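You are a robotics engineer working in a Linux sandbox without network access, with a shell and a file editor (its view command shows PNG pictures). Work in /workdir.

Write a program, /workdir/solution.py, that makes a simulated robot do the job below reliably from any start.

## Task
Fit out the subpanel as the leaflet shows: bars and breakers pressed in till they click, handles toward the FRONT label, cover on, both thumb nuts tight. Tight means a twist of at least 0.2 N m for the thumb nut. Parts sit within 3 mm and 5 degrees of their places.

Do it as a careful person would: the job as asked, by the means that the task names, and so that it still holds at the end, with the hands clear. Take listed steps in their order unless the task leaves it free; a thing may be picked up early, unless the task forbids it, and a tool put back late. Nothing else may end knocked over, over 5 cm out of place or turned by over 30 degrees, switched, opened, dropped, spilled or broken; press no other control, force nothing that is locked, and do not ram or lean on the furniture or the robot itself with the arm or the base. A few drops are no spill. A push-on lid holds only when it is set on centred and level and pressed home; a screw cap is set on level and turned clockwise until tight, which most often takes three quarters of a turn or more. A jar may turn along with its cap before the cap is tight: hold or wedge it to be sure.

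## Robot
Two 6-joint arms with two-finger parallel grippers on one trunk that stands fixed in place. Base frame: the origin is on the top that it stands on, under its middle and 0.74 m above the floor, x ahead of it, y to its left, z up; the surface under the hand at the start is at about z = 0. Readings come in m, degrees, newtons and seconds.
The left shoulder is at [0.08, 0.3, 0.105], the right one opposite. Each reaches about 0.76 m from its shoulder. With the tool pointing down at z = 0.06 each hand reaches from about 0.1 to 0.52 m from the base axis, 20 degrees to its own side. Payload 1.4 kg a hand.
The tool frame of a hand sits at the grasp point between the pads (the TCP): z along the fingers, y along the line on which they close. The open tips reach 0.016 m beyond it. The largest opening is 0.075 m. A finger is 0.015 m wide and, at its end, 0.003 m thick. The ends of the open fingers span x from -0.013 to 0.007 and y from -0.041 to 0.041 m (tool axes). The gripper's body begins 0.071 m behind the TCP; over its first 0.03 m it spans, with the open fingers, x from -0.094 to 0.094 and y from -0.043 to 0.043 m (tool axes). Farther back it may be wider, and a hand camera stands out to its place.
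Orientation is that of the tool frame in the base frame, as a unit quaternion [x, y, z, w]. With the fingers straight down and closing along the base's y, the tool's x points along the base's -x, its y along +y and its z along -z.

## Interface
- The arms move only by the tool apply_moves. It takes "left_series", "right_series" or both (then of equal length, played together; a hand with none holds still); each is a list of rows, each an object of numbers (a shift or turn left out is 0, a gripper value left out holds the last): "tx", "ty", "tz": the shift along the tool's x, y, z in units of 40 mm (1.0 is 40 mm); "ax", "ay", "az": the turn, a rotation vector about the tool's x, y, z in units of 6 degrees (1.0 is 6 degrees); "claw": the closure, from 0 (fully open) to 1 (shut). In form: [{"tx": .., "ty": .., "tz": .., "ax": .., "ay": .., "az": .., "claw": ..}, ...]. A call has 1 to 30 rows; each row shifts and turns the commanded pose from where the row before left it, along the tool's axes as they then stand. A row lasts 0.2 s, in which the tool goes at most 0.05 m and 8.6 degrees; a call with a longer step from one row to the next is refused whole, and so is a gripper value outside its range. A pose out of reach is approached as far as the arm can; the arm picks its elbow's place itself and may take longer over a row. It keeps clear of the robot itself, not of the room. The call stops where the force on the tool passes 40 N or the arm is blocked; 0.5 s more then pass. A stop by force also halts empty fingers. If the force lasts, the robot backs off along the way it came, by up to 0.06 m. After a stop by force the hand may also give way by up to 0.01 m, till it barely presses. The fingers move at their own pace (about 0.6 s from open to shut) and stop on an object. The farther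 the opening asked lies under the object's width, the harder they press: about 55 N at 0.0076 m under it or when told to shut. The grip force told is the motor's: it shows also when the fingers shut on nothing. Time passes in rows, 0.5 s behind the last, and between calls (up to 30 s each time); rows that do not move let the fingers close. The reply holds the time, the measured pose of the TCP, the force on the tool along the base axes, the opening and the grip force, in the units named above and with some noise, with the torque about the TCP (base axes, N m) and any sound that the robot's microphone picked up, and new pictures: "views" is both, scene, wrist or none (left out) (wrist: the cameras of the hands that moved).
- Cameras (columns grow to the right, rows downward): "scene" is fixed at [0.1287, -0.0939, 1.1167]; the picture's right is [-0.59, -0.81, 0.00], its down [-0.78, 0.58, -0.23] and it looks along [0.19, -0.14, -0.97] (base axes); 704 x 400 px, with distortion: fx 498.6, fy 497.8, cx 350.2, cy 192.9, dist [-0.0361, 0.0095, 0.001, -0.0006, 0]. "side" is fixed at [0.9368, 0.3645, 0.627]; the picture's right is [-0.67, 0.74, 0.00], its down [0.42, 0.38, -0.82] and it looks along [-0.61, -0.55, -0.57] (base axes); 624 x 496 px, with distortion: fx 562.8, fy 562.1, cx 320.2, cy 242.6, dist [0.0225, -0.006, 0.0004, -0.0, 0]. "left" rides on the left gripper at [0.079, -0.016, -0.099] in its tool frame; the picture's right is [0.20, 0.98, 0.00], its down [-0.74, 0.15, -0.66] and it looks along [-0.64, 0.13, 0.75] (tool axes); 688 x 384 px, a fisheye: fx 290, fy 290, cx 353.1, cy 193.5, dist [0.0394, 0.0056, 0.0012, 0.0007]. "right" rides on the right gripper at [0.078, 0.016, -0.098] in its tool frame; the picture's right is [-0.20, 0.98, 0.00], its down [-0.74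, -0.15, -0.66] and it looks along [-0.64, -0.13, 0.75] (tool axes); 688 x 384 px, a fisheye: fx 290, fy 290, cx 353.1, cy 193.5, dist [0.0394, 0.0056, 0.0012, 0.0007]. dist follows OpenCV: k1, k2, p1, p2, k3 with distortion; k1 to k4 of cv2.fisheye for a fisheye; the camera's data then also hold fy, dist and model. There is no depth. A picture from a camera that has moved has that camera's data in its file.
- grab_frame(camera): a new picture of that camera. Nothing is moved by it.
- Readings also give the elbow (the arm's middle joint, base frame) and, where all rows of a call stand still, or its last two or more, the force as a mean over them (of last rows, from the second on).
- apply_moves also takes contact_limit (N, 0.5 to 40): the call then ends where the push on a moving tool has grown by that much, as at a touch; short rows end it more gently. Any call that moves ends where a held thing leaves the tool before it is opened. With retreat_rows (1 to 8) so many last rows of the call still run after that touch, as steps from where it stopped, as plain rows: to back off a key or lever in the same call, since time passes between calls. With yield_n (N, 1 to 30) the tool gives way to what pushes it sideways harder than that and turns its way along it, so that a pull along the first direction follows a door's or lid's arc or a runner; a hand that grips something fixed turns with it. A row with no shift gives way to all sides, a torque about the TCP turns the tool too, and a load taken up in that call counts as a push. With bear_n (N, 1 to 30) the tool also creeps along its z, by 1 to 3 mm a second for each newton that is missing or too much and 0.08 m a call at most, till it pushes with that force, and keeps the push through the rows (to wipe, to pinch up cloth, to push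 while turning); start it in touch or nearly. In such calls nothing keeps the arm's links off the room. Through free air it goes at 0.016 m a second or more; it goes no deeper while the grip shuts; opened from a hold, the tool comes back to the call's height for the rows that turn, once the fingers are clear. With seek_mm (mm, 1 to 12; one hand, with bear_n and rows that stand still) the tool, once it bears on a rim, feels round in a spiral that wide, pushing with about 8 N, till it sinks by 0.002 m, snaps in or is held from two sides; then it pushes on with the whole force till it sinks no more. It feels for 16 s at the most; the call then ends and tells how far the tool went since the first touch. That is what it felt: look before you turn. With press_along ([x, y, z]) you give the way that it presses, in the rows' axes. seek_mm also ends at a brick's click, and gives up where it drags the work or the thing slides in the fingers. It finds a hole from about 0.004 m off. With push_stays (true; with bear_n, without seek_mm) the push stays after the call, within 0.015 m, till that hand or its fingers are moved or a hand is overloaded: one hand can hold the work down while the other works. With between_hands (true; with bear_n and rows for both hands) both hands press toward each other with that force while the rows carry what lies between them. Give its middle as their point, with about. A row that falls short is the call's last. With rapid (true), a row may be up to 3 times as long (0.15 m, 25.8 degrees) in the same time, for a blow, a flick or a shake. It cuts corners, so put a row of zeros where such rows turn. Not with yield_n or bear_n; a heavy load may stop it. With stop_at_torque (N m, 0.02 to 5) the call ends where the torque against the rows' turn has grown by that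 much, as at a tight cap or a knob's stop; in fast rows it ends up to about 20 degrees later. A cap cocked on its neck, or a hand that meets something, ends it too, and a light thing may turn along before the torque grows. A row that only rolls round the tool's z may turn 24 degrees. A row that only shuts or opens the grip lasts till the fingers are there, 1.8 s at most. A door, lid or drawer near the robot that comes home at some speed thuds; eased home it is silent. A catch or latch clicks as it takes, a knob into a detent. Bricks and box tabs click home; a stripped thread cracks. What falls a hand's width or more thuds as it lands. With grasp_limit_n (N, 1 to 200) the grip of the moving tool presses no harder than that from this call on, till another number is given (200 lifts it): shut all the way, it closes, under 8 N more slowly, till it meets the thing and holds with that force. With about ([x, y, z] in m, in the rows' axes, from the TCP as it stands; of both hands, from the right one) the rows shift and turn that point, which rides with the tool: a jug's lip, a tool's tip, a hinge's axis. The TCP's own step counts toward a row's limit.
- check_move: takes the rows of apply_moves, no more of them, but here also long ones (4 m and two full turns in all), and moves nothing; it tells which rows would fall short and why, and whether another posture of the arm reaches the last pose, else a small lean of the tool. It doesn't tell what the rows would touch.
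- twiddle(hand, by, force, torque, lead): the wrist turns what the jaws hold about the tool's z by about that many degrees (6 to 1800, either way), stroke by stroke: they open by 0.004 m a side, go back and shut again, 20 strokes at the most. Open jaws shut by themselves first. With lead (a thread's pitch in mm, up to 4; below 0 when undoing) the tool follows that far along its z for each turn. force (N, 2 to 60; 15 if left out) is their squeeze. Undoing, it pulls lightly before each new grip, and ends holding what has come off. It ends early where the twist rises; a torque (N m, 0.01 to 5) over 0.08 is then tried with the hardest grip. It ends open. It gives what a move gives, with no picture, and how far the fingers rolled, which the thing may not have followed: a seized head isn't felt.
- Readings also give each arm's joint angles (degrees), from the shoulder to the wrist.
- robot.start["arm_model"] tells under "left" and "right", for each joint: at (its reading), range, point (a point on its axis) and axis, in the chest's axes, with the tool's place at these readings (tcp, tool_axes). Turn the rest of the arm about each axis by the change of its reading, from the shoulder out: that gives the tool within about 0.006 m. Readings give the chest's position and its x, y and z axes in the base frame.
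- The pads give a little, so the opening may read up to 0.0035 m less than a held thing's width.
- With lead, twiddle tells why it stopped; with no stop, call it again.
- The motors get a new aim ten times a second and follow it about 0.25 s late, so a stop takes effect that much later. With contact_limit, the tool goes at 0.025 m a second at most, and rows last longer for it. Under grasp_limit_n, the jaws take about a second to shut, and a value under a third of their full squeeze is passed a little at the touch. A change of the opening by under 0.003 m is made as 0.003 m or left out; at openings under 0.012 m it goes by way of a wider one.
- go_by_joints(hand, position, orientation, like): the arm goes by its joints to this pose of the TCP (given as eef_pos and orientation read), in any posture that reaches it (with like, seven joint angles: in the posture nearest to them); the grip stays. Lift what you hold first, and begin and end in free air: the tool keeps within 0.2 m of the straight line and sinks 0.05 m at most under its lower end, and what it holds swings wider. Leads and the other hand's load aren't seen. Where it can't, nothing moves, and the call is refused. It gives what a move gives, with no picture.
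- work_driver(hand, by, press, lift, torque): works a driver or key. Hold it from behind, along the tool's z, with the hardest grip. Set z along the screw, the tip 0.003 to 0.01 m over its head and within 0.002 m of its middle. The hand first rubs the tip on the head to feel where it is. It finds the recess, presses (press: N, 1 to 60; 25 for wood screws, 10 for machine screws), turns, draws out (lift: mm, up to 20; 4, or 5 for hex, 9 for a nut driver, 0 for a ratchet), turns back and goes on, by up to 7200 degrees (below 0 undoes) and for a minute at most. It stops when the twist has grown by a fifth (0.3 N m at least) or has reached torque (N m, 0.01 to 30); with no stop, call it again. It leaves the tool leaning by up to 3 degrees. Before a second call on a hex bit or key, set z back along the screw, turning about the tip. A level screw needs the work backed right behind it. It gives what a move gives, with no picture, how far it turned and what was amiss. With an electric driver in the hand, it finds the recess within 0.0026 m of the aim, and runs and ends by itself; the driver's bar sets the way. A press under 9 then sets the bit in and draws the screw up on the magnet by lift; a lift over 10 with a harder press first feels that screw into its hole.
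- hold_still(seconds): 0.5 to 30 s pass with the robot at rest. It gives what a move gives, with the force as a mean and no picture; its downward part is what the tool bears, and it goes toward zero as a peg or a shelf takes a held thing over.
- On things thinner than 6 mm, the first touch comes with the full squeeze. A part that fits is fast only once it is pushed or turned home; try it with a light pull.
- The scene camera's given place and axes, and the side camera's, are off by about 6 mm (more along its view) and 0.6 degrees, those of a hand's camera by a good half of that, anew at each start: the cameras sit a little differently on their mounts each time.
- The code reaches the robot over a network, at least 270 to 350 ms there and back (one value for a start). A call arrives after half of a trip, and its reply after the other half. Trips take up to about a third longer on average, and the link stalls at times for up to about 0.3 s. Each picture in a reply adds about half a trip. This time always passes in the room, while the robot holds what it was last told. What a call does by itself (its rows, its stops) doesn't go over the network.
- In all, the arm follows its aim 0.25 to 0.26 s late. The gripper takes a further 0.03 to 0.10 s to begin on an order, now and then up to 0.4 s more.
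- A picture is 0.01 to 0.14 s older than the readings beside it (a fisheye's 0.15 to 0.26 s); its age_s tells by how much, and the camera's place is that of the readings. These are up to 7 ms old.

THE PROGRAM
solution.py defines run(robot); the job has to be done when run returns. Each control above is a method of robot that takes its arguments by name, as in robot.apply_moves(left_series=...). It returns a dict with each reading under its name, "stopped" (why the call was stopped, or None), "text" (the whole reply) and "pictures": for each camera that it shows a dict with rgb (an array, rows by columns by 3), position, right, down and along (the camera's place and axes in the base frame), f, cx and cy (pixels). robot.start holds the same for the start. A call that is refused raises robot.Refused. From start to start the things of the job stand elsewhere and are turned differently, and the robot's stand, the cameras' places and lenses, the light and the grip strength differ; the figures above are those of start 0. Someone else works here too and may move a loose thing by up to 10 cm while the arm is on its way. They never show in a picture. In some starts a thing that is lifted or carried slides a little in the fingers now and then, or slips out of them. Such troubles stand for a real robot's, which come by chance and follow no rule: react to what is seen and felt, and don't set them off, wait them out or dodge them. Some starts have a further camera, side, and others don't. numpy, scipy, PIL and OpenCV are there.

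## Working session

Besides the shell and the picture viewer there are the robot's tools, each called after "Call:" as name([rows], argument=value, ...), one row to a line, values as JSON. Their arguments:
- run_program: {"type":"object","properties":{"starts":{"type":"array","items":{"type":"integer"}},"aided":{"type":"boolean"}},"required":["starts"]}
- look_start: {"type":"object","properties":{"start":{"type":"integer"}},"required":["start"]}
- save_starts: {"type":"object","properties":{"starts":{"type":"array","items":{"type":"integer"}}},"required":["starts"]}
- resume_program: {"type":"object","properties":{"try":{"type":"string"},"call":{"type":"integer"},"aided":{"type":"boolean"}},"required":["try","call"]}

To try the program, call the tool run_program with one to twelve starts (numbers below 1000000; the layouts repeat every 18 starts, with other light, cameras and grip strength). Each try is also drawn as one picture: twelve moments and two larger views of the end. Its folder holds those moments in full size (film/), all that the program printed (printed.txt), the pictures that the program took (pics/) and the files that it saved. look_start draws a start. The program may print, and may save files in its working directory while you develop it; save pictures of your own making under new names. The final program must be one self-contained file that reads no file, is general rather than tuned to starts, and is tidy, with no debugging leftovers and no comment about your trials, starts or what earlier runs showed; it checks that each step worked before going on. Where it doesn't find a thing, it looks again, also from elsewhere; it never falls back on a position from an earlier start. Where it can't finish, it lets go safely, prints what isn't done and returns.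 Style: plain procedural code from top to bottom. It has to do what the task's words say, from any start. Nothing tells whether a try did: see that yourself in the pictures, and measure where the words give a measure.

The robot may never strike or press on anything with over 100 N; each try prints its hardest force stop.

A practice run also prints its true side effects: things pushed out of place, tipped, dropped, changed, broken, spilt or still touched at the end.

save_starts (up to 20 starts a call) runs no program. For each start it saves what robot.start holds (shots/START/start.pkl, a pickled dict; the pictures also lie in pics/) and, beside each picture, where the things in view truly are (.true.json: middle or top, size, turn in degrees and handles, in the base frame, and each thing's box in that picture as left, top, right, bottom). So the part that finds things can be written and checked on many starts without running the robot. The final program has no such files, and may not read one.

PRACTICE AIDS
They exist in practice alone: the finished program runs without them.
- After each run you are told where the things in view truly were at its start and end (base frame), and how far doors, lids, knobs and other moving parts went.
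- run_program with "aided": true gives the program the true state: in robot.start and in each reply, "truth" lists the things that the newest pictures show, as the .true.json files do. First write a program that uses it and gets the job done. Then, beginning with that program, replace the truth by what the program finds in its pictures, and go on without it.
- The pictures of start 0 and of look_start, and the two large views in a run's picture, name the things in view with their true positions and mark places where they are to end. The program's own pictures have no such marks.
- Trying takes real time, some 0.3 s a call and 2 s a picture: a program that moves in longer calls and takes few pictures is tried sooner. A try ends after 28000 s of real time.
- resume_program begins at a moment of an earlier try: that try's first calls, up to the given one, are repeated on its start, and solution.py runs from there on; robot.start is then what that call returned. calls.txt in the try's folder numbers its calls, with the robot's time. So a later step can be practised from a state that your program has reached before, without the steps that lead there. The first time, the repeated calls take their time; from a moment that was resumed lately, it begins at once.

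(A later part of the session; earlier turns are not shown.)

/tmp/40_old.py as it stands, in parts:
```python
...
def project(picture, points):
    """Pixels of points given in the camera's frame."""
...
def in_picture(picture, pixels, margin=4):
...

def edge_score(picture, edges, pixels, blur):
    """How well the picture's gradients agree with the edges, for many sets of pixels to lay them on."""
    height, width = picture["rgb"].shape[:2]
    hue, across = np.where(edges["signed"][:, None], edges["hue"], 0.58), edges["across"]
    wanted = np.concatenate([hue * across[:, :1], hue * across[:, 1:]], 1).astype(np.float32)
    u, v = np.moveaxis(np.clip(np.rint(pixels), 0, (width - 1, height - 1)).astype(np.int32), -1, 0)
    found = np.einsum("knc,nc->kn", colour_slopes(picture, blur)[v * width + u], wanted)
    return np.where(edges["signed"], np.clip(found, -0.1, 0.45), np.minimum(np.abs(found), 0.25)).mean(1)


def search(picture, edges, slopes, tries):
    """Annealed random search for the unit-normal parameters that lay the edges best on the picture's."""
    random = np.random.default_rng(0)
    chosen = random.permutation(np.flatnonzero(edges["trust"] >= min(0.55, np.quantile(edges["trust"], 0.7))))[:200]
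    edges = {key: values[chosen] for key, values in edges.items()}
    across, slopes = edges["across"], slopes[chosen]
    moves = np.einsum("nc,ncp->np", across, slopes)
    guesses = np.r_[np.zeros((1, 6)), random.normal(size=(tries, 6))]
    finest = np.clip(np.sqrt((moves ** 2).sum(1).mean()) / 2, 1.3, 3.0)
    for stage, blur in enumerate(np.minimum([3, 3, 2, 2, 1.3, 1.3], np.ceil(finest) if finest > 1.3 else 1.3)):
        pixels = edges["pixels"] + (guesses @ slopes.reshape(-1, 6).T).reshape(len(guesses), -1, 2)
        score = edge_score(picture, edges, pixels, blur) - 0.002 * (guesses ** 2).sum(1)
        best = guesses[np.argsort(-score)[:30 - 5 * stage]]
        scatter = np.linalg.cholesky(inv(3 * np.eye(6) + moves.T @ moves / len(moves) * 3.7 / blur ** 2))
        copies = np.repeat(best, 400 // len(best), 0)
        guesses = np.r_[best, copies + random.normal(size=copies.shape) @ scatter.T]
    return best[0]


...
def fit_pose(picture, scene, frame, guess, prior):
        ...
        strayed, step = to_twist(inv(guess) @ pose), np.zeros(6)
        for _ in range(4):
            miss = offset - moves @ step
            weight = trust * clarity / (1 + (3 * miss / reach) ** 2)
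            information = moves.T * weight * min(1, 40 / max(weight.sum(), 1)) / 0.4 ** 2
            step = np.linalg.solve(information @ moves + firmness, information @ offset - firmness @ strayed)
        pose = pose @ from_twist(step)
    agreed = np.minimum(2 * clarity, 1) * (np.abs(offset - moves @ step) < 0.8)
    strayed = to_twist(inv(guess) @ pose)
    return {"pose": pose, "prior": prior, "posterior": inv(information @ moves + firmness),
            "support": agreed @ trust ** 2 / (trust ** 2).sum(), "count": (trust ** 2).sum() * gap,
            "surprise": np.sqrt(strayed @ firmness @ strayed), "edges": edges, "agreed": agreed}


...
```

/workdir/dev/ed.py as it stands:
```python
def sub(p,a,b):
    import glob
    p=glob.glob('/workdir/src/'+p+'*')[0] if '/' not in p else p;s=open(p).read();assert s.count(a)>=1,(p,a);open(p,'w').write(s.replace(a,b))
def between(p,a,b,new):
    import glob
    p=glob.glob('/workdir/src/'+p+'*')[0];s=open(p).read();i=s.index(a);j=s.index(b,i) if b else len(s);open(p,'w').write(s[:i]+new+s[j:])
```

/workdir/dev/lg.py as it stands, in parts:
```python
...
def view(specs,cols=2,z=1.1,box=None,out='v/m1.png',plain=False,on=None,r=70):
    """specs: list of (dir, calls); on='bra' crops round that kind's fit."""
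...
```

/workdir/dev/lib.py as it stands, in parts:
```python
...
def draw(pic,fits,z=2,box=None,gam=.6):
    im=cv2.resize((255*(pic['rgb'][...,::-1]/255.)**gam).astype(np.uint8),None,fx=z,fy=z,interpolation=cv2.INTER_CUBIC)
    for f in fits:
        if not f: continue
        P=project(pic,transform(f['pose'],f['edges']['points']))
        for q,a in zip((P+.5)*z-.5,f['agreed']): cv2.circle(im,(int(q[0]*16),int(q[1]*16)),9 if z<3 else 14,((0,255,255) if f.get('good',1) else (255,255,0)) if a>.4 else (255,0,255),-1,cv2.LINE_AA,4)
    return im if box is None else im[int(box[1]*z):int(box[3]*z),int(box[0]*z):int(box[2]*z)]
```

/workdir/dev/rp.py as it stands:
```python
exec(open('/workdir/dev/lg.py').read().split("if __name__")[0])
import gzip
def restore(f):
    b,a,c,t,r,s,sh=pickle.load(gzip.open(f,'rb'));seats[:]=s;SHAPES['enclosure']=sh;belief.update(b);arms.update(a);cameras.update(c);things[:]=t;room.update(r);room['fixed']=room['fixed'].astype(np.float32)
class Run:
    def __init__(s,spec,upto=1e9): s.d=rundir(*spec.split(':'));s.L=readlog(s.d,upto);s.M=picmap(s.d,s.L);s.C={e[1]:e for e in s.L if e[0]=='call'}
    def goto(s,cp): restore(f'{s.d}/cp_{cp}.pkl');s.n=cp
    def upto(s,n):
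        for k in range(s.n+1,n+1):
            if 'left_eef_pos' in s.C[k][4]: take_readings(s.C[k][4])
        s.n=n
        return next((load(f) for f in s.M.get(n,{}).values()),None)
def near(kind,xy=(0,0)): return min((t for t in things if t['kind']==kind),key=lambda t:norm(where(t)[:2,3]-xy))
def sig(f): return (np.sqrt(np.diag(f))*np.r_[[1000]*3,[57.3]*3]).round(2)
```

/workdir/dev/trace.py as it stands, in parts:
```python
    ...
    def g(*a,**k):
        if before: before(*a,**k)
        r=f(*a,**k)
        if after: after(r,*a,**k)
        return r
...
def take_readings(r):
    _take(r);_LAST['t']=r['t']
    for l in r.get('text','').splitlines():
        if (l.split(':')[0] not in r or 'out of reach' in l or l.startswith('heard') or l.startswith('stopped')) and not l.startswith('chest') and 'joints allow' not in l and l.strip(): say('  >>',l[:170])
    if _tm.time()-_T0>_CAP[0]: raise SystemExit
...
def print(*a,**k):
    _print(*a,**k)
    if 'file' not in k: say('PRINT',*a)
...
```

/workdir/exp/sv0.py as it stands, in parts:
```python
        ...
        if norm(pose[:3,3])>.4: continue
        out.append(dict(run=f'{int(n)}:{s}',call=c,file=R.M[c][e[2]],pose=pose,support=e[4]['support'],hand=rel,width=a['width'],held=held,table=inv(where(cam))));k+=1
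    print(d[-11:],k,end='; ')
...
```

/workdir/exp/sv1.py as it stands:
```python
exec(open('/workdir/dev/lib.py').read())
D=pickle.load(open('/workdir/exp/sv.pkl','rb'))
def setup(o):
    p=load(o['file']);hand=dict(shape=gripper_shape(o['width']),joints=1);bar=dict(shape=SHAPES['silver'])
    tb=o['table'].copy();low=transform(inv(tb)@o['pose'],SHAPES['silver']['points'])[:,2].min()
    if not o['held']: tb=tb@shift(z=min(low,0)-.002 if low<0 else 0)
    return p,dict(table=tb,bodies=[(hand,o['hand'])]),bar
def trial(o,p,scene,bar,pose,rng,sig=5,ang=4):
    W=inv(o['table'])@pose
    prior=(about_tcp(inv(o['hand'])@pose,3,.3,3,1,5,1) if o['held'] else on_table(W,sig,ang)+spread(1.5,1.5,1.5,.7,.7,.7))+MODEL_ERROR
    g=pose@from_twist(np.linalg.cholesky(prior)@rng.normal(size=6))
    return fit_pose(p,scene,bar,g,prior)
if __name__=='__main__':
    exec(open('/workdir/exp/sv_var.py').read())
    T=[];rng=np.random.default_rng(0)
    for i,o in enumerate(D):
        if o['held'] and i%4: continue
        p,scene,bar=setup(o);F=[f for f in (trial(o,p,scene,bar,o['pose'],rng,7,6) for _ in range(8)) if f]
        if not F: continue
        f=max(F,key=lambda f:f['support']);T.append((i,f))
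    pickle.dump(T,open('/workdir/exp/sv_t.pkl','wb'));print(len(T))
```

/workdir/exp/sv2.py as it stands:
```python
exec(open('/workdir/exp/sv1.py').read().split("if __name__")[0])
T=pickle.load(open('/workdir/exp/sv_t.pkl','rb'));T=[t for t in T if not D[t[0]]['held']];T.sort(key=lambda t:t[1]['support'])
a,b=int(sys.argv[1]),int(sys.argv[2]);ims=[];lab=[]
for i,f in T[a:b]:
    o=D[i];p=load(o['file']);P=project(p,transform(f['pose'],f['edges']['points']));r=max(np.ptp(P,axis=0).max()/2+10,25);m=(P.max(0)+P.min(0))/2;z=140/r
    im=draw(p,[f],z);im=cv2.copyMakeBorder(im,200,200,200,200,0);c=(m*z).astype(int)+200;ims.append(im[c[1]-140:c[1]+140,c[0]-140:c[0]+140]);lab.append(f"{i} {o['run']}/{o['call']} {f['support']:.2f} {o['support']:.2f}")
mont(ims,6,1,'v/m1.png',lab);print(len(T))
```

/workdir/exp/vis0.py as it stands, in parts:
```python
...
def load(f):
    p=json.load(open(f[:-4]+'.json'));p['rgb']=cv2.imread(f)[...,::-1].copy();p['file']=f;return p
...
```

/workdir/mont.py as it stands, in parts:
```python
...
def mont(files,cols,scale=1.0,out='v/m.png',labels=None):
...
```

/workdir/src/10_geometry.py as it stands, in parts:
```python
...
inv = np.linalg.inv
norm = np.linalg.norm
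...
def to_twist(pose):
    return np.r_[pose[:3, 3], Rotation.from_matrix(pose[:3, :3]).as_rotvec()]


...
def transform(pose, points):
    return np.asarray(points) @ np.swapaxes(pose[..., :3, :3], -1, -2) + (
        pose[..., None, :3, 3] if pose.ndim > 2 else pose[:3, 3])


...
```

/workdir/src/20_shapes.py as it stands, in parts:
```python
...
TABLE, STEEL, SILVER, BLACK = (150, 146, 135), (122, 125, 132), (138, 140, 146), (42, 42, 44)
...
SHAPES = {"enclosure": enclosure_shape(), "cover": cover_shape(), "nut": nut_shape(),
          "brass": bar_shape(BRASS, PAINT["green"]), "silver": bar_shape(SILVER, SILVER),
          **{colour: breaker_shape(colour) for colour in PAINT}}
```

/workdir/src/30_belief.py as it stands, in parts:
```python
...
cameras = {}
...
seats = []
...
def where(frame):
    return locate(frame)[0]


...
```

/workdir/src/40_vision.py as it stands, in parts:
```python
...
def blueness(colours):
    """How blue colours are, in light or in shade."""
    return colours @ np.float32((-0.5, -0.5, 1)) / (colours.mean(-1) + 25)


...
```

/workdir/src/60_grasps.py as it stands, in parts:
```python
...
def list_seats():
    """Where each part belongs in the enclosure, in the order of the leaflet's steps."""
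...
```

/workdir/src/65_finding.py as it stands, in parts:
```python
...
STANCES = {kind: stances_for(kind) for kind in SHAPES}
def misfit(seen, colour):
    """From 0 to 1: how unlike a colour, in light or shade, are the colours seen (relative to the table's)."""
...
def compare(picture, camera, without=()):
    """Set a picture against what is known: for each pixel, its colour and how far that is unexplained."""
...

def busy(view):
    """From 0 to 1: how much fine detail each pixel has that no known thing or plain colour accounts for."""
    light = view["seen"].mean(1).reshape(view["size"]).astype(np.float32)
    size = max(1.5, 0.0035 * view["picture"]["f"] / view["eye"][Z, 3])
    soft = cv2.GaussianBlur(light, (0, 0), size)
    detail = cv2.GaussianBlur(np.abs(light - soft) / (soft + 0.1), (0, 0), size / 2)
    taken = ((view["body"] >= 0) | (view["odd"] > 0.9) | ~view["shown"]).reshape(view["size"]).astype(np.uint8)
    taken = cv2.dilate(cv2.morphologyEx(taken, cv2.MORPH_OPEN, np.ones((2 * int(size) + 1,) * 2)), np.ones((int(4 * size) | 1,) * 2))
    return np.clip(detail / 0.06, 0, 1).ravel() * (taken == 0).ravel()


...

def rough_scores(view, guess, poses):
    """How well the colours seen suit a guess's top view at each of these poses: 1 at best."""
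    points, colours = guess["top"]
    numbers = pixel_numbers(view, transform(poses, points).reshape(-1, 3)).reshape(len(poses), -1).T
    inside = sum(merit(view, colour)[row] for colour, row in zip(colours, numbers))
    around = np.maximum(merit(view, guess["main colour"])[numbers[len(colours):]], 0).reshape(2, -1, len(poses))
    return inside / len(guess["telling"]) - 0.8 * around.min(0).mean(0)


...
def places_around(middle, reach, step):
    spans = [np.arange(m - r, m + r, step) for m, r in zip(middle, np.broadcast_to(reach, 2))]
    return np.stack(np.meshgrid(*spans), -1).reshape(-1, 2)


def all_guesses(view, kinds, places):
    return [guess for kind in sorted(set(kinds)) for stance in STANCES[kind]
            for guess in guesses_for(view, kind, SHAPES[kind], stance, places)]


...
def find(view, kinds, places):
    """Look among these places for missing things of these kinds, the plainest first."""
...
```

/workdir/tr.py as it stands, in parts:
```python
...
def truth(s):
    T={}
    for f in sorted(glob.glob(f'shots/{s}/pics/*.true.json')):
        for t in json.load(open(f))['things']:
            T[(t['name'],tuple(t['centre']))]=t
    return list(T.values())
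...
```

View /workdir/v/m1.png

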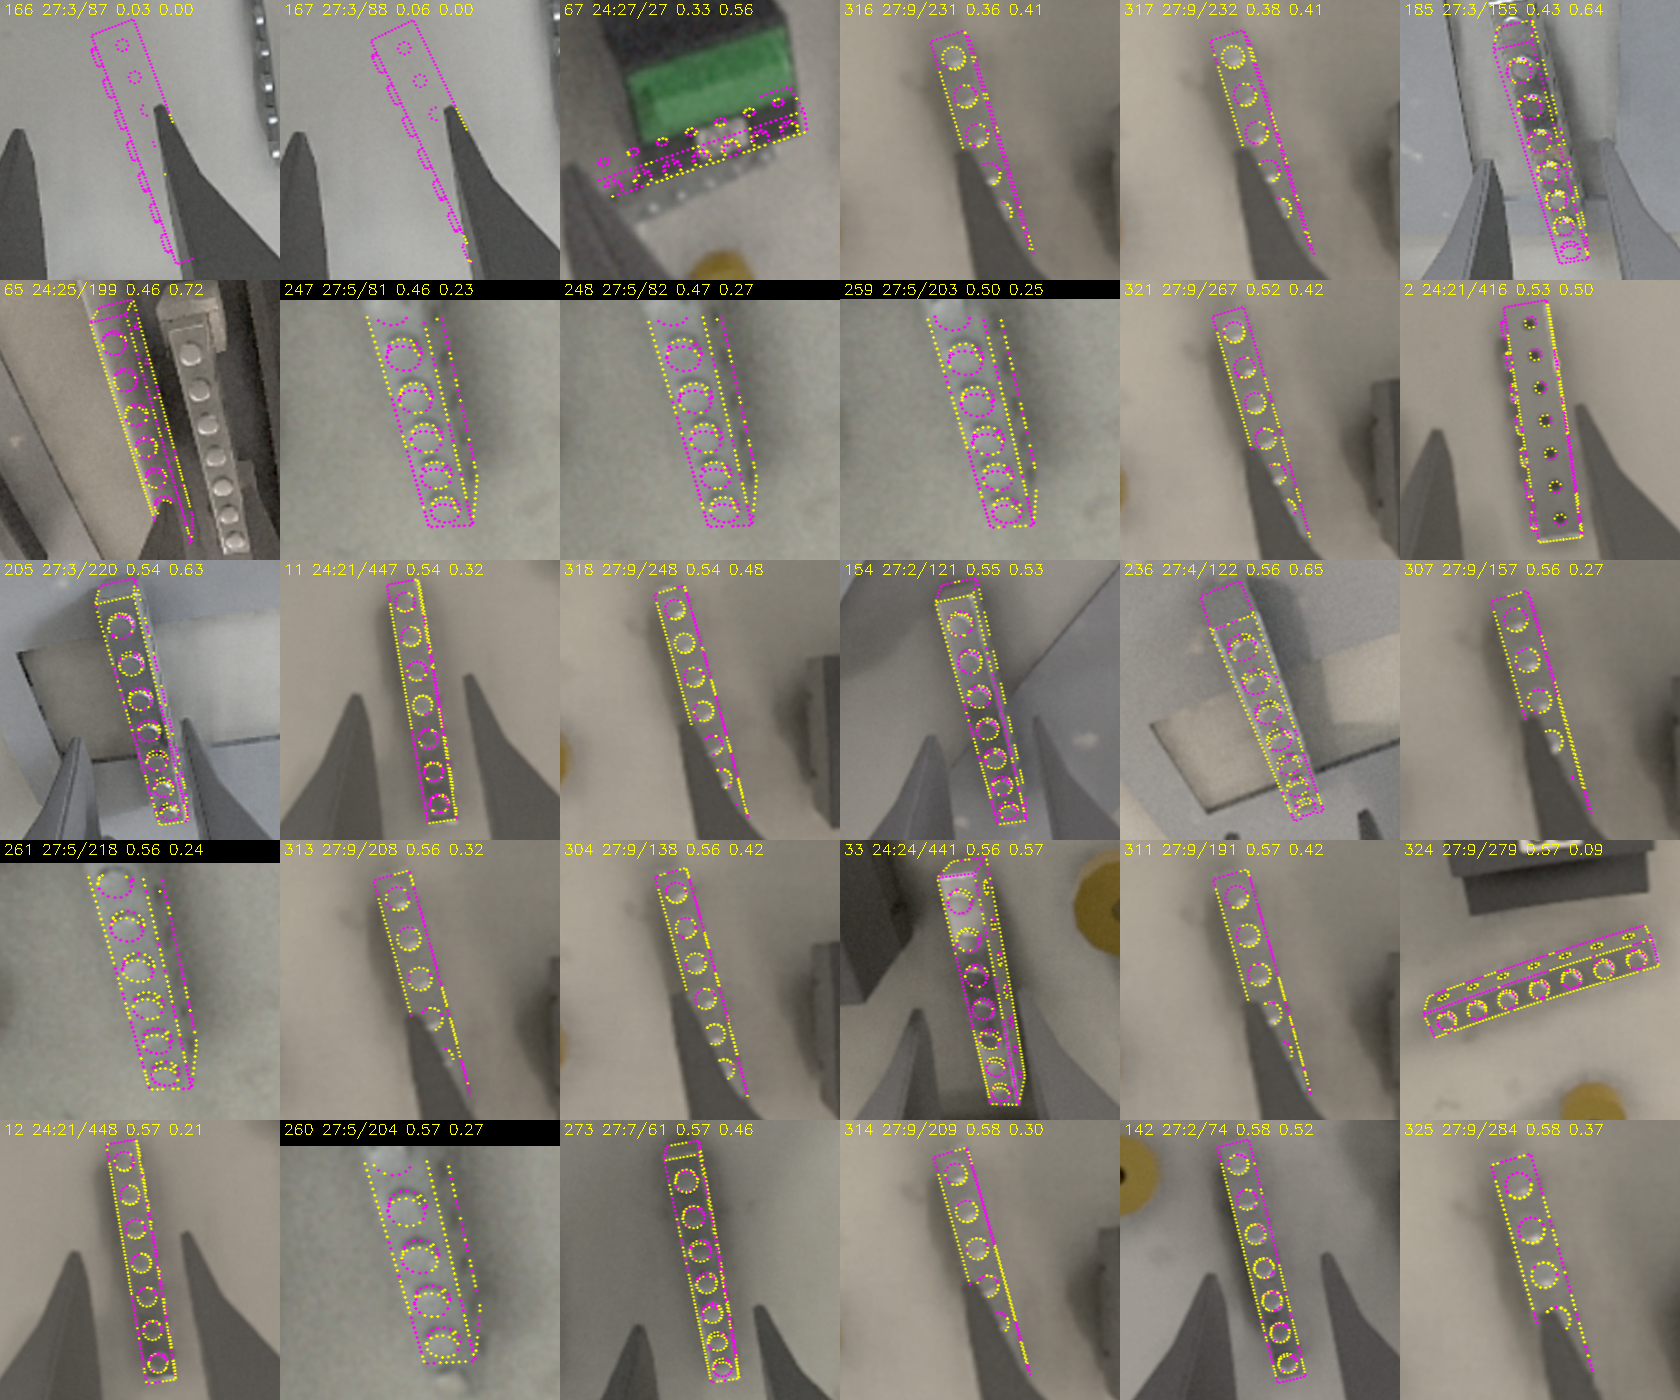

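```bash
cd /workdir; python - <<'E'
exec(open('/workdir/dev/ed.py').read())
sub('40_','def edge_score(','def edge_scores(')
sub('40_','agree with the edges, for many','agree with each edge point, for many')
sub('40_','np.minimum(np.abs(found), 0.25)).mean(1)','np.minimum(np.abs(found), 0.25))')
sub('40_','edge_score(picture, edges, pixels, blur) -','edge_scores(picture, edges, pixels, blur).mean(1) -')
sub('40_','''    strayed = to_twist(inv(guess) @ pose)
    return {''','''    if edges["bluer"].any():
        tinted = np.clip(edge_scores(picture, edges, edges["pixels"][None], 1.3)[0] / 0.15, 0, 1)
        agreed = np.where(edges["bluer"], (agreed + tinted) / 2, agreed)
    strayed = to_twist(inv(guess) @ pose)
    return {''')
E
cat > exp/sv5.py <<'E'
exec(open('/workdir/exp/sv1.py').read().split("if __name__")[0])
if len(sys.argv)>1: exec(open(sys.argv[1]).read())
T=pickle.load(open('/workdir/exp/sv_t.pkl','rb'));rng=np.random.default_rng(1);res=[]
for i,t in T:
    o=D[i]
    if i in (166,167,67,65,185) or o['run'] in('27:3','27:2','27:4') and o['call']>110 and not o['held']: continue
    p,scene,bar=setup(o)
    for _ in range(3):
        f=trial(o,p,scene,bar,t['pose'],rng)
        if f:
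            pts=np.array([[-.03,0,.0145],[.03,0,.0145]]);a,b=transform(f['pose'],pts),transform(t['pose'],pts);e=norm(a/norm(a,axis=1)[:,None]-b/norm(b,axis=1)[:,None],axis=1)*norm(b,axis=1)*1000
            res.append((o['held'],e.max(),f['support'],i))
R=np.array(res,float)
for h in (0,1):
    r=R[R[:,0]==h];ok=r[:,1]<2.5
    print('held' if h else 'table',len(r),'ok %.2f'%ok.mean(),'err',np.quantile(r[ok,1],(.5,.9)),'support ok',np.quantile(r[ok,2],(.02,.1,.5,.9)),'wrong',[(int(q[3]),round(q[1]),round(q[2],2)) for q in r[~ok]][:40])
E
OMP_NUM_THREADS=1 python exp/sv5.py > /tmp/a.txt & OMP_NUM_THREADS=1 python exp/sv5.py /tmp/40_old.py | cut -c1-700; wait; cat /tmp/a.txt
```

```text
table 357 ok 0.50 err [0.277 1.012] support ok [0.543 0.644 0.762 0.871] wrong [(1, 6, np.float64(0.36)), (1, 7, np.float64(0.43)), (8, 4, np.float64(0.84)), (11, 16, np.float64(0.14)), (11, 9, np.float64(0.26)), (11, 14, np.float64(0.15)), (12, 15, np.float64(0.16)), (12, 15, np.float64(0.15)), (12, 10, np.float64(0.27)), (14, 9, np.float64(0.26)), (14, 10, np.float64(0.21)), (33, 7, np.float64(0.4)), (33, 11, np.float64(0.3)), (37, 10, np.float64(0.27)), (38, 7, np.float64(0.43)), (39, 3, np.float64(0.54)), (40, 9, np.float64(0.64)), (94, 8, np.float64(0.78)), (94, 8, np.float64(0.74)), (98, 10, np.float64(0.48)), (126, 3, np.float64(0.7)), (126, 5, np.float64(0.78)), (130, 10, np.float64(
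held 129 ok 0.78 err [0.349 1.6  ] support ok [0.513 0.56  0.699 0.881] wrong [(16, 3, np.float64(0.56)), (20, 10, np.float64(0.54)), (20, 11, np.float64(0.51)), (52, 9, np.float64(0.52)), (52, 9, np.float64(0.54)), (60, 3, np.float64(0.51)), (80, 5, np.float64(0.57)), (80, 10, np.float64(0.44)), (84, 10, np.float64(0.47)), (88, 10, np.float64(0.42)), (92, 10, np.float64(0.44)), (100, 4, np.float64(0.68)), (112, 4, np.float64(0.67)), (116, 4, np.float64(0.6)), (144, 7, np.float64(0.43)), (148, 3, np.float64(0.71)), (148, 4, np.float64(0.66)), (148, 5, np.float64(0.81)), (156, 6, np.float64(0.54)), (220, 4, np.float64(0.46)), (220, 5, np.float64(0.51)), (220, 7, np.float64(0.45)), (224, 3, np
table 357 ok 0.95 err [0.183 1.051] support ok [0.51  0.566 0.711 0.814] wrong [(8, 3, np.float64(0.68)), (94, 13, np.float64(0.49)), (164, 3, np.float64(0.88)), (245, 7, np.float64(0.5)), (256, 8, np.float64(0.55)), (257, 9, np.float64(0.69)), (259, 9, np.float64(0.53)), (281, 13, np.float64(0.39)), (297, 20, np.float64(0.31)), (297, 19, np.float64(0.34)), (302, 11, np.float64(0.75)), (302, 7, np.float64(0.48)), (302, 5, np.float64(0.6)), (307, 8, np.float64(0.5)), (309, 4, np.float64(0.56)), (311, 5, np.float64(0.52)), (311, 4, np.float64(0.63)), (312, 6, np.float64(0.64)), (321, 4, np.float64(0.62))]
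held 129 ok 0.72 err [0.266 1.406] support ok [0.424 0.467 0.625 0.766] wrong [(16, 3, np.float64(0.6)), (20, 6, np.float64(0.49)), (20, 10, np.float64(0.43)), (24, 7, np.float64(0.5)), (48, 4, np.float64(0.46)), (48, 5, np.float64(0.49)), (48, 5, np.float64(0.46)), (52, 9, np.float64(0.43)), (56, 5, np.float64(0.4)), (76, 10, np.float64(0.39)), (84, 10, np.float64(0.51)), (88, 11, np.float64(0.41)), (88, 13, np.float64(0.43)), (92, 16, np.float64(0.39)), (100, 4, np.float64(0.54)), (112, 5, np.float64(0.45)), (112, 7, np.float64(0.36)), (116, 5, np.float64(0.37)), (120, 4, np.float64(0.39)), (124, 3, np.float64(0.57)), (124, 4, np.float64(0.38)), (124, 3, np.float64(0.42)), (148, 6, np.float64(0.31)), (156, 4, np.float64(0.38)), (156, 6, np.float64(0.38)), (192, 4, np.float64(0.47)), (220, 5, np.float64(0.51)), (220, 6, np.float64(0.48)), (224, 6, np.float64(0.56)), (228, 4, np.float64(0.49)), (232, 4, np.float64(0.48)), (232, 4, np.float64(0.48)), (276, 7, np.float64(0.38)), (276, 7, np.float64(0.4)), (276, 8, np.float64(0.44)), (292, 14, np.float64(0.39))]
```

```bash
cd /workdir; python - <<'E'
s=open('exp/sv0.py').read()
s=s.replace("table=inv(where(cam))))","table=inv(where(cam)),others=[(t['kind'],next((x[4]['pose'] for x in R.L if x[0]=='fit' and x[1]==c and x[3]==t['kind'] and t['kind'] in ('enclosure','cover') and x[4]['support']>.45),inv(where(cam))@where(t))) for t in things if not t['lost'] and t['kind']!='silver' and t['parent'] is None]))")
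open('exp/sv0.py','w').write(s)
s=open('exp/sv1.py').read()
s=s.replace("bodies=[(hand,o['hand'])])","bodies=[(hand,o['hand'])]+[(dict(shape=SHAPES[k]),T) for k,T in o['others']])").replace("o['held'] and i%4","o['held'] and i%2")
open('exp/sv1.py','w').write(s)
s=open('exp/sv2.py').read().replace("if not D[t[0]]['held']","if D[t[0]]['held']==(len(sys.argv)>3)");open('exp/sv2.py','w').write(s)
s=open('exp/sv5.py').read().replace("round(q[2],2)","float(round(q[2],2))");open('exp/sv5.py','w').write(s)
E
export OMP_NUM_THREADS=1; python exp/sv0.py >/dev/null; python exp/sv1.py; python exp/sv2.py 0 30 h; python exp/sv5.py > /tmp/a.txt & python exp/sv5.py /tmp/40_old.py | cut -c1-400; wait; cut -c1-900 /tmp/a.txt
```

```text
240
84
table 357 ok 0.50 err [0.331 1.2  ] support ok [0.512 0.609 0.759 0.867] wrong [(1, 6, 0.36), (8, 4, 0.84), (11, 12, 0.36), (11, 14, 0.14), (11, 4, 0.27), (12, 15, 0.18), (12, 10, 0.25), (12, 17, 0.17), (14, 7, 0.3), (14, 7, 0.28), (32, 11, 0.28), (33, 12, 0.28), (33, 4, 0.28), (38, 6, 0.5), (94, 15, 0.3), (96, 12, 0.3), (97, 13, 0.28), (126, 3, 0.85), (126, 3, 0.8), (141, 10, 0.51), (141, 11, 0.2
held 252 ok 0.81 err [0.322 1.189] support ok [0.489 0.541 0.689 0.861] wrong [(10, 8, 0.48), (10, 8, 0.51), (18, 9, 0.6), (22, 9, 0.56), (24, 6, 0.5), (36, 4, 0.38), (48, 10, 0.54), (50, 10, 0.6), (50, 8, 0.39), (52, 9, 0.5), (56, 5, 0.62), (56, 9, 0.62), (58, 5, 0.43), (74, 11, 0.41), (76, 10, 0.51), (80, 4, 0.56), (80, 10, 0.37), (80, 11, 0.36), (82, 5, 0.56), (82, 5, 0.39), (84, 6, 0.52), (92,
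table 357 ok 0.95 err [0.193 1.186] support ok [0.52  0.566 0.717 0.819] wrong [(8, 3, 0.68), (94, 4, 0.4), (126, 3, 0.67), (162, 3, 0.83), (255, 9, 0.56), (256, 8, 0.55), (302, 7, 0.63), (302, 6, 0.54), (307, 5, 0.54), (308, 4, 0.59), (309, 4, 0.67), (310, 4, 0.76), (310, 4, 0.74), (311, 17, 0.63), (311, 4, 0.63), (312, 15, 0.71), (312, 6, 0.65), (317, 3, 0.44), (318, 4, 0.49)]
held 252 ok 0.79 err [0.145 1.231] support ok [0.457 0.518 0.645 0.788] wrong [(18, 7, 0.45), (20, 6, 0.36), (22, 9, 0.56), (24, 9, 0.39), (36, 5, 0.43), (44, 4, 0.54), (46, 4, 0.52), (46, 6, 0.44), (48, 8, 0.56), (48, 5, 0.46), (48, 10, 0.56), (50, 10, 0.55), (50, 9, 0.4), (56, 6, 0.53), (56, 4, 0.41), (58, 4, 0.48), (58, 5, 0.5), (60, 10, 0.4), (74, 5, 0.48), (76, 4, 0.51), (80, 5, 0.55), (82, 7, 0.43), (82, 11, 0.35), (84, 3, 0.46), (84, 5, 0.44), (92, 5, 0.39), (92, 6, 0.44), (106, 4, 0.6), (108, 5, 0.55), (146, 6, 0.33), (158, 5, 0.29), (158, 4, 0.39), (182, 5, 0.55), (202, 5, 0.41), (206, 4, 0.42), (206, 4, 0.44), (214, 11, 0.39), (214, 7, 0.47), (214, 5, 0.48), (220, 5, 0.53)]
```

View /workdir/v/m1.png

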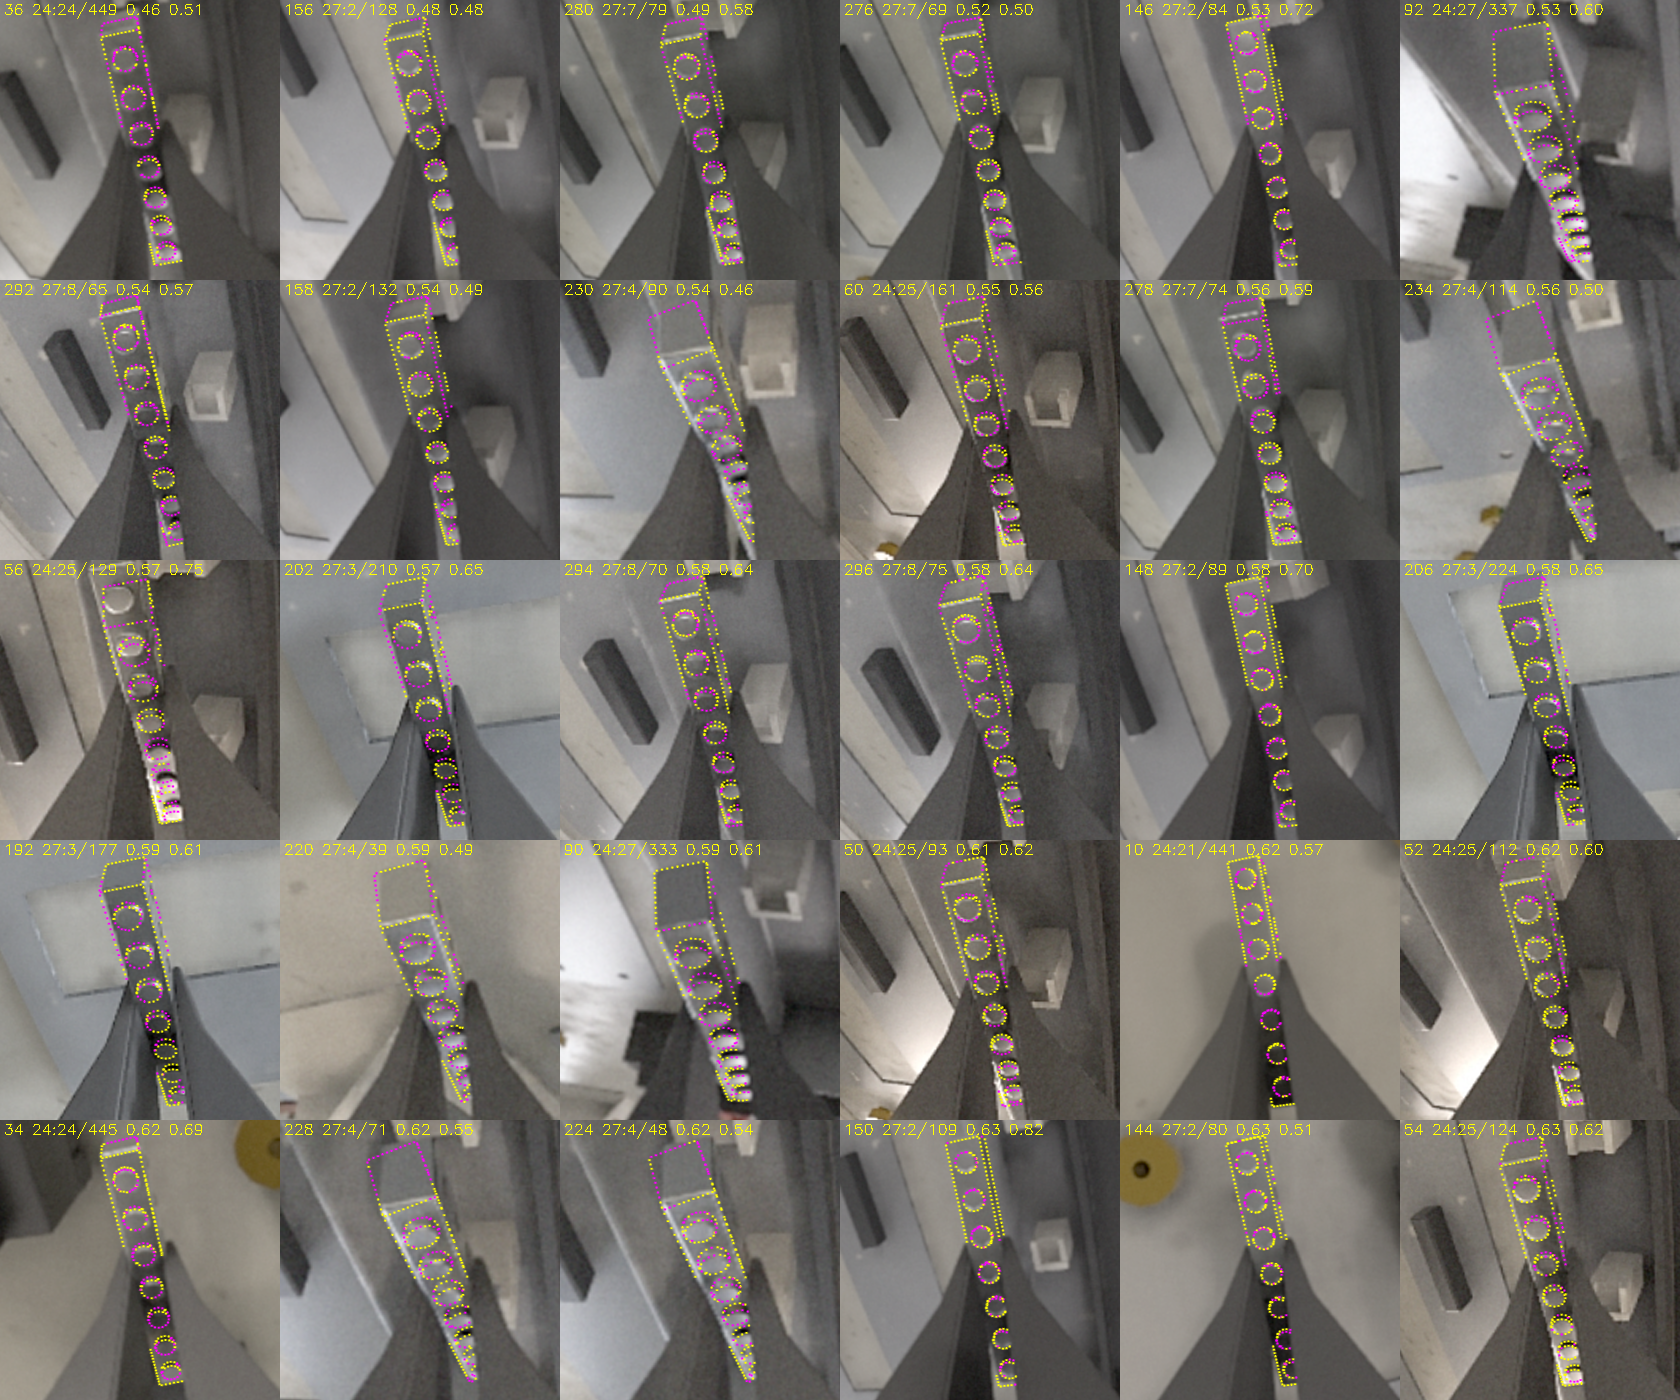

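```bash
cd /workdir; cp src/65_finding.py /tmp/65_old.py; python - <<'E'
exec(open('/workdir/dev/ed.py').read())
between('65_','def busy','def rough_scores','''def free_of_solids(view, size):
    """Which pixels lie some way from every known thing and from every patch of plainly odd colour."""
    taken = ((view["body"] >= 0) | (view["odd"] > 0.9) | ~view["shown"]).reshape(view["size"]).astype(np.uint8)
    taken = cv2.morphologyEx(taken, cv2.MORPH_OPEN, np.ones((2 * int(size) + 1,) * 2))
    return cv2.dilate(taken, np.ones((int(4 * size) | 1,) * 2)).ravel() == 0


def glints(view):
    """From 0 to 1 for each pixel on the open table: how much fine detail it has, and how much bluer it is than around."""
    image = view["seen"].reshape(*view["size"], 3).astype(np.float32)
    size = max(1.5, 0.0035 * view["picture"]["f"] / view["eye"][Z, 3])
    soft = cv2.GaussianBlur(image.mean(2), (0, 0), size)
    detail = cv2.GaussianBlur(np.abs(image.mean(2) - soft) / (soft + 0.1), (0, 0), size / 2)
    blue = blueness(cv2.GaussianBlur(150 * image, (0, 0), size / 3))
    blue -= cv2.morphologyEx(blue, cv2.MORPH_OPEN, np.ones((int(6 * size) | 1,) * 2))
    return np.clip([detail.ravel() / 0.06, (blue.ravel() - 0.012) / 0.035], 0, 1) * free_of_solids(view, size)


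def merit(view, colour):
    """For each pixel, how much speaks for a new surface of this colour there."""
    colour = tuple(colour)
    if colour not in view["merits"]:
        news = (0.45, 0.75) @ glints(view) if colour == SILVER else view["odd"]
        view["merits"][colour] = (news - 1.6 * misfit(view["seen"], colour)) * view["shown"]
    return view["merits"][colour]


''')
sub('70_','busy(view)','glints(view)[0]')
E
cat > exp/sv6.py <<'E'
exec(open('/workdir/dev/rp.py').read())
if len(sys.argv)>1: exec(open('/tmp/40_old.py').read());exec(open('/tmp/65_old.py').read())
for d in sorted(glob.glob('/workdir/runs/02[47]_start*')):
    n,s=os.path.basename(d).split('_start');R=Run(f'{int(n)}:{s}',130);cps=sorted(int(os.path.basename(f)[3:-4]) for f in glob.glob(d+'/cp_*.pkl'));cp=cps[1]
    t=[t for t in truth(int(s)%18) if 'silver' in t['name']]
    if not t: continue
    c0=np.array(t[0]['centre']);out=[];k=0
    for c in sorted(R.M):
        if c==0 or c>cp: continue
        for cam,f in R.M[c].items():
            R.goto(cp);seats[:]=list_seats();take_readings(R.C[max(x for x in R.C if x<=c and 'left_eef_pos' in R.C[x][4])][4])
            for th in things: th['lost']=th['kind'] not in('enclosure','cover')
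            p=load(f);q=transform(inv(where(cameras[cam])),c0)
            if not in_picture(p,project(p,q),25) or (cam!='scene' and norm(q)>.33) or (cam=='scene' and k): continue
            v=compare(p,cameras[cam])
            if cam=='scene':
                k=1;G=sorted(all_guesses(v,['silver'],places_around((0.33,0),(0.28,0.7),0.005)),key=lambda g:-g['score']);ok=[norm(g['pose'][:2,3]-c0[:2])<.04 for g in G]
                out.append(f"scene true {max([g['score'] for g,o in zip(G,ok) if o],default=0):.2f} false {max([g['score'] for g,o in zip(G,ok) if not o],default=0):.2f} n{len(G)-sum(ok)};")
            else:
                log=[];_c=globals().setdefault('_ic',is_convincing)
                def is_convincing(v,f): r=_c(v,f);log.append((norm((v['eye']@f['pose'])[:2,3]-c0[:2])<.025,f['support'],f['score'],r,int(np.argmax([np.allclose(x,f['stance']) for x in STANCES['silver']]))));return r
                find(v,['silver'],places_around(c0[:2],.15,.004));tr=[l for l in log if l[0]];fa=[l for l in log if not l[0]]
                out.append(f"{c}:"+(('T%.2f/%.2f%s s%d'%(lambda l:(l[1],l[2],'+' if l[3] else '-',l[4]))(max(tr,key=lambda l:l[1]))) if tr else 'none')+(' F%.2f%s'%(lambda l:(l[1],'!!' if l[3] else ''))(max(fa,key=lambda l:l[1])) if fa else '')+';')
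    print(n,s,round(t[0]['tilt']),*out,flush=True)
E
export OMP_NUM_THREADS=1; python exp/sv6.py > /tmp/a.txt & python exp/sv6.py old; wait; echo; cat /tmp/a.txt
```

```text
024 18 0 scene true 0.00 false 1.00 n280; 24:T0.67/0.57- s0 F0.48; 28:T0.77/0.74+ s0 F0.27; 30:T0.61/0.72- s0 F0.52;
024 21 90 scene true 0.00 false 1.00 n280; 24:T0.71/0.80+ s1;
024 23 0 scene true 0.00 false 1.00 n280; 28:T0.76/0.79+ s0 F0.30;
024 24 0 scene true 0.00 false 1.00 n280; 30:T0.42/0.58- s1 F0.36; 32:none F0.51;
024 25 0 scene true 0.69 false 1.00 n275;
024 27 0 scene true 0.00 false 1.00 n280; 25:T0.70/0.67+ s0;
027 0 0 scene true 0.93 false 0.97 n265; 24:T0.77/0.66+ s0 F0.21;
027 1 0 scene true 0.71 false 1.00 n273; 24:T0.78/0.62+ s0;
027 2 0 scene true 0.54 false 1.00 n279; 26:T0.57/0.64- s1 F0.47; 28:T0.49/0.56- s1 F0.55;
027 3 90 scene true 0.93 false 1.00 n268; 27:T0.86/0.62+ s1 F0.34;
027 4 0 scene true 0.00 false 1.00 n280; 24:none F0.45;
027 5 0 scene true 0.95 false 1.00 n279; 24:none F0.50; 26:T0.59/0.83- s0 F0.48;
027 6 0 scene true 0.73 false 1.00 n278; 24:T0.57/0.67- s1 F0.51; 26:T0.60/0.67- s0 F0.58;
027 7 0 scene true 0.68 false 1.00 n278; 24:T0.64/0.65- s0 F0.59; 26:T0.58/0.75- s0 F0.55;
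027 8 0 scene true 0.70 false 1.00 n273; 24:T0.68/0.59- s0 F0.56; 26:T0.87/0.66+ s0 F0.27;
027 9 0 scene true 0.00 false 0.99 n280; 25:T0.68/0.75- s0 F0.47;

024 18 0 scene true 0.94 false 1.11 n231; 24:T0.71/0.67+ s0; 28:T0.72/0.85+ s0; 30:T0.72/0.98+ s2 F0.24;
024 21 90 scene true 0.61 false 0.97 n256; 24:T0.80/0.68+ s1;
024 23 0 scene true 0.61 false 1.15 n274; 28:T0.68/0.39- s0 F0.50;
024 24 0 scene true 0.54 false 1.14 n276; 30:T0.50/0.72- s1 F0.31; 32:T0.47/0.56- s0 F0.38;
024 25 0 scene true 0.84 false 1.00 n239;
024 27 0 scene true 0.82 false 1.10 n253; 25:T0.71/0.55+ s0;
027 0 0 scene true 0.94 false 1.00 n227; 24:T0.69/0.87- s0 F0.40;
027 1 0 scene true 0.64 false 1.19 n279; 24:T0.74/0.73+ s0;
027 2 0 scene true 0.86 false 0.93 n228; 26:T0.68/0.71- s2 F0.41; 28:T0.55/0.50- s0 F0.35;
027 3 90 scene true 0.43 false 1.13 n273; 27:T0.61/0.45- s1 F0.64;
027 4 0 scene true 0.71 false 1.14 n266; 24:T0.81/0.76+ s0;
027 5 0 scene true 0.83 false 1.11 n260; 24:none F0.43; 26:T0.51/1.07- s0 F0.53;
027 6 0 scene true 1.00 false 1.14 n257; 24:T0.53/0.91- s0 F0.48; 26:T0.54/0.57- s0 F0.49;
027 7 0 scene true 0.96 false 1.08 n235; 24:T0.71/0.70+ s0; 26:T0.68/1.11- s2 F0.58;
027 8 0 scene true 0.77 false 1.12 n237; 24:T0.85/0.81+ s0; 26:T0.83/0.80+ s0;
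027 9 0 scene true 0.49 false 1.13 n271; 25:T0.63/0.48- s0 F0.44;
```

```bash
cd /workdir; cat > exp/sv7.py <<'E'
exec(open('/workdir/dev/rp.py').read())
ims=[];lab=[]
for spec in sys.argv[1:]:
    n,s,c=spec.split(':');c=int(c);R=Run(f'{n}:{s}',c+1);cp=sorted(int(os.path.basename(f)[3:-4]) for f in glob.glob(R.d+'/cp_*.pkl'))[1]
    c0=np.array([t for t in truth(int(s)%18) if 'silver' in t['name']][0]['centre']);(cam,f),=R.M[c].items();R.goto(cp);seats[:]=list_seats();take_readings(R.C[c][4])
    for th in things: th['lost']=th['kind'] not in('enclosure','cover')
    p=load(f);v=compare(p,cameras[cam]);m=project(p,transform(inv(v['eye']),c0));log=[];_c=globals().setdefault('_ic',is_convincing)
    def is_convincing(v,f): r=_c(v,f);log.append(f);return r
    g=glints(v);find(v,['silver'],places_around(c0[:2],.15,.004));F=sorted([f for f in log if norm((v['eye']@f['pose'])[:2,3]-c0[:2])<.03],key=lambda f:-f['support'])[:1]
    for im in (draw(p,[],2.4),draw(p,F,2.4),cv2.resize((np.dstack([g[1].reshape(v['size']),g[0].reshape(v['size']),misfit(v['seen'],SILVER).reshape(v['size'])])*255).astype(np.uint8),None,fx=2.4,fy=2.4)):
        im=cv2.copyMakeBorder(im,200,200,200,200,0);c_=(m*2.4).astype(int)+200;ims.append(im[c_[1]-110:c_[1]+110,c_[0]-140:c_[0]+140]);lab.append(spec+''.join(' %.2f'%f['support'] for f in F))
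mont(ims,6,1,'v/m1.png',lab)
E
OMP_NUM_THREADS=1 python exp/sv7.py 24:24:30 24:24:32 27:5:24 27:5:26 27:6:24 27:6:26 27:3:27 27:2:26 27:2:28 27:9:25 24:23:28 27:7:26
```

```text
(no output)
```

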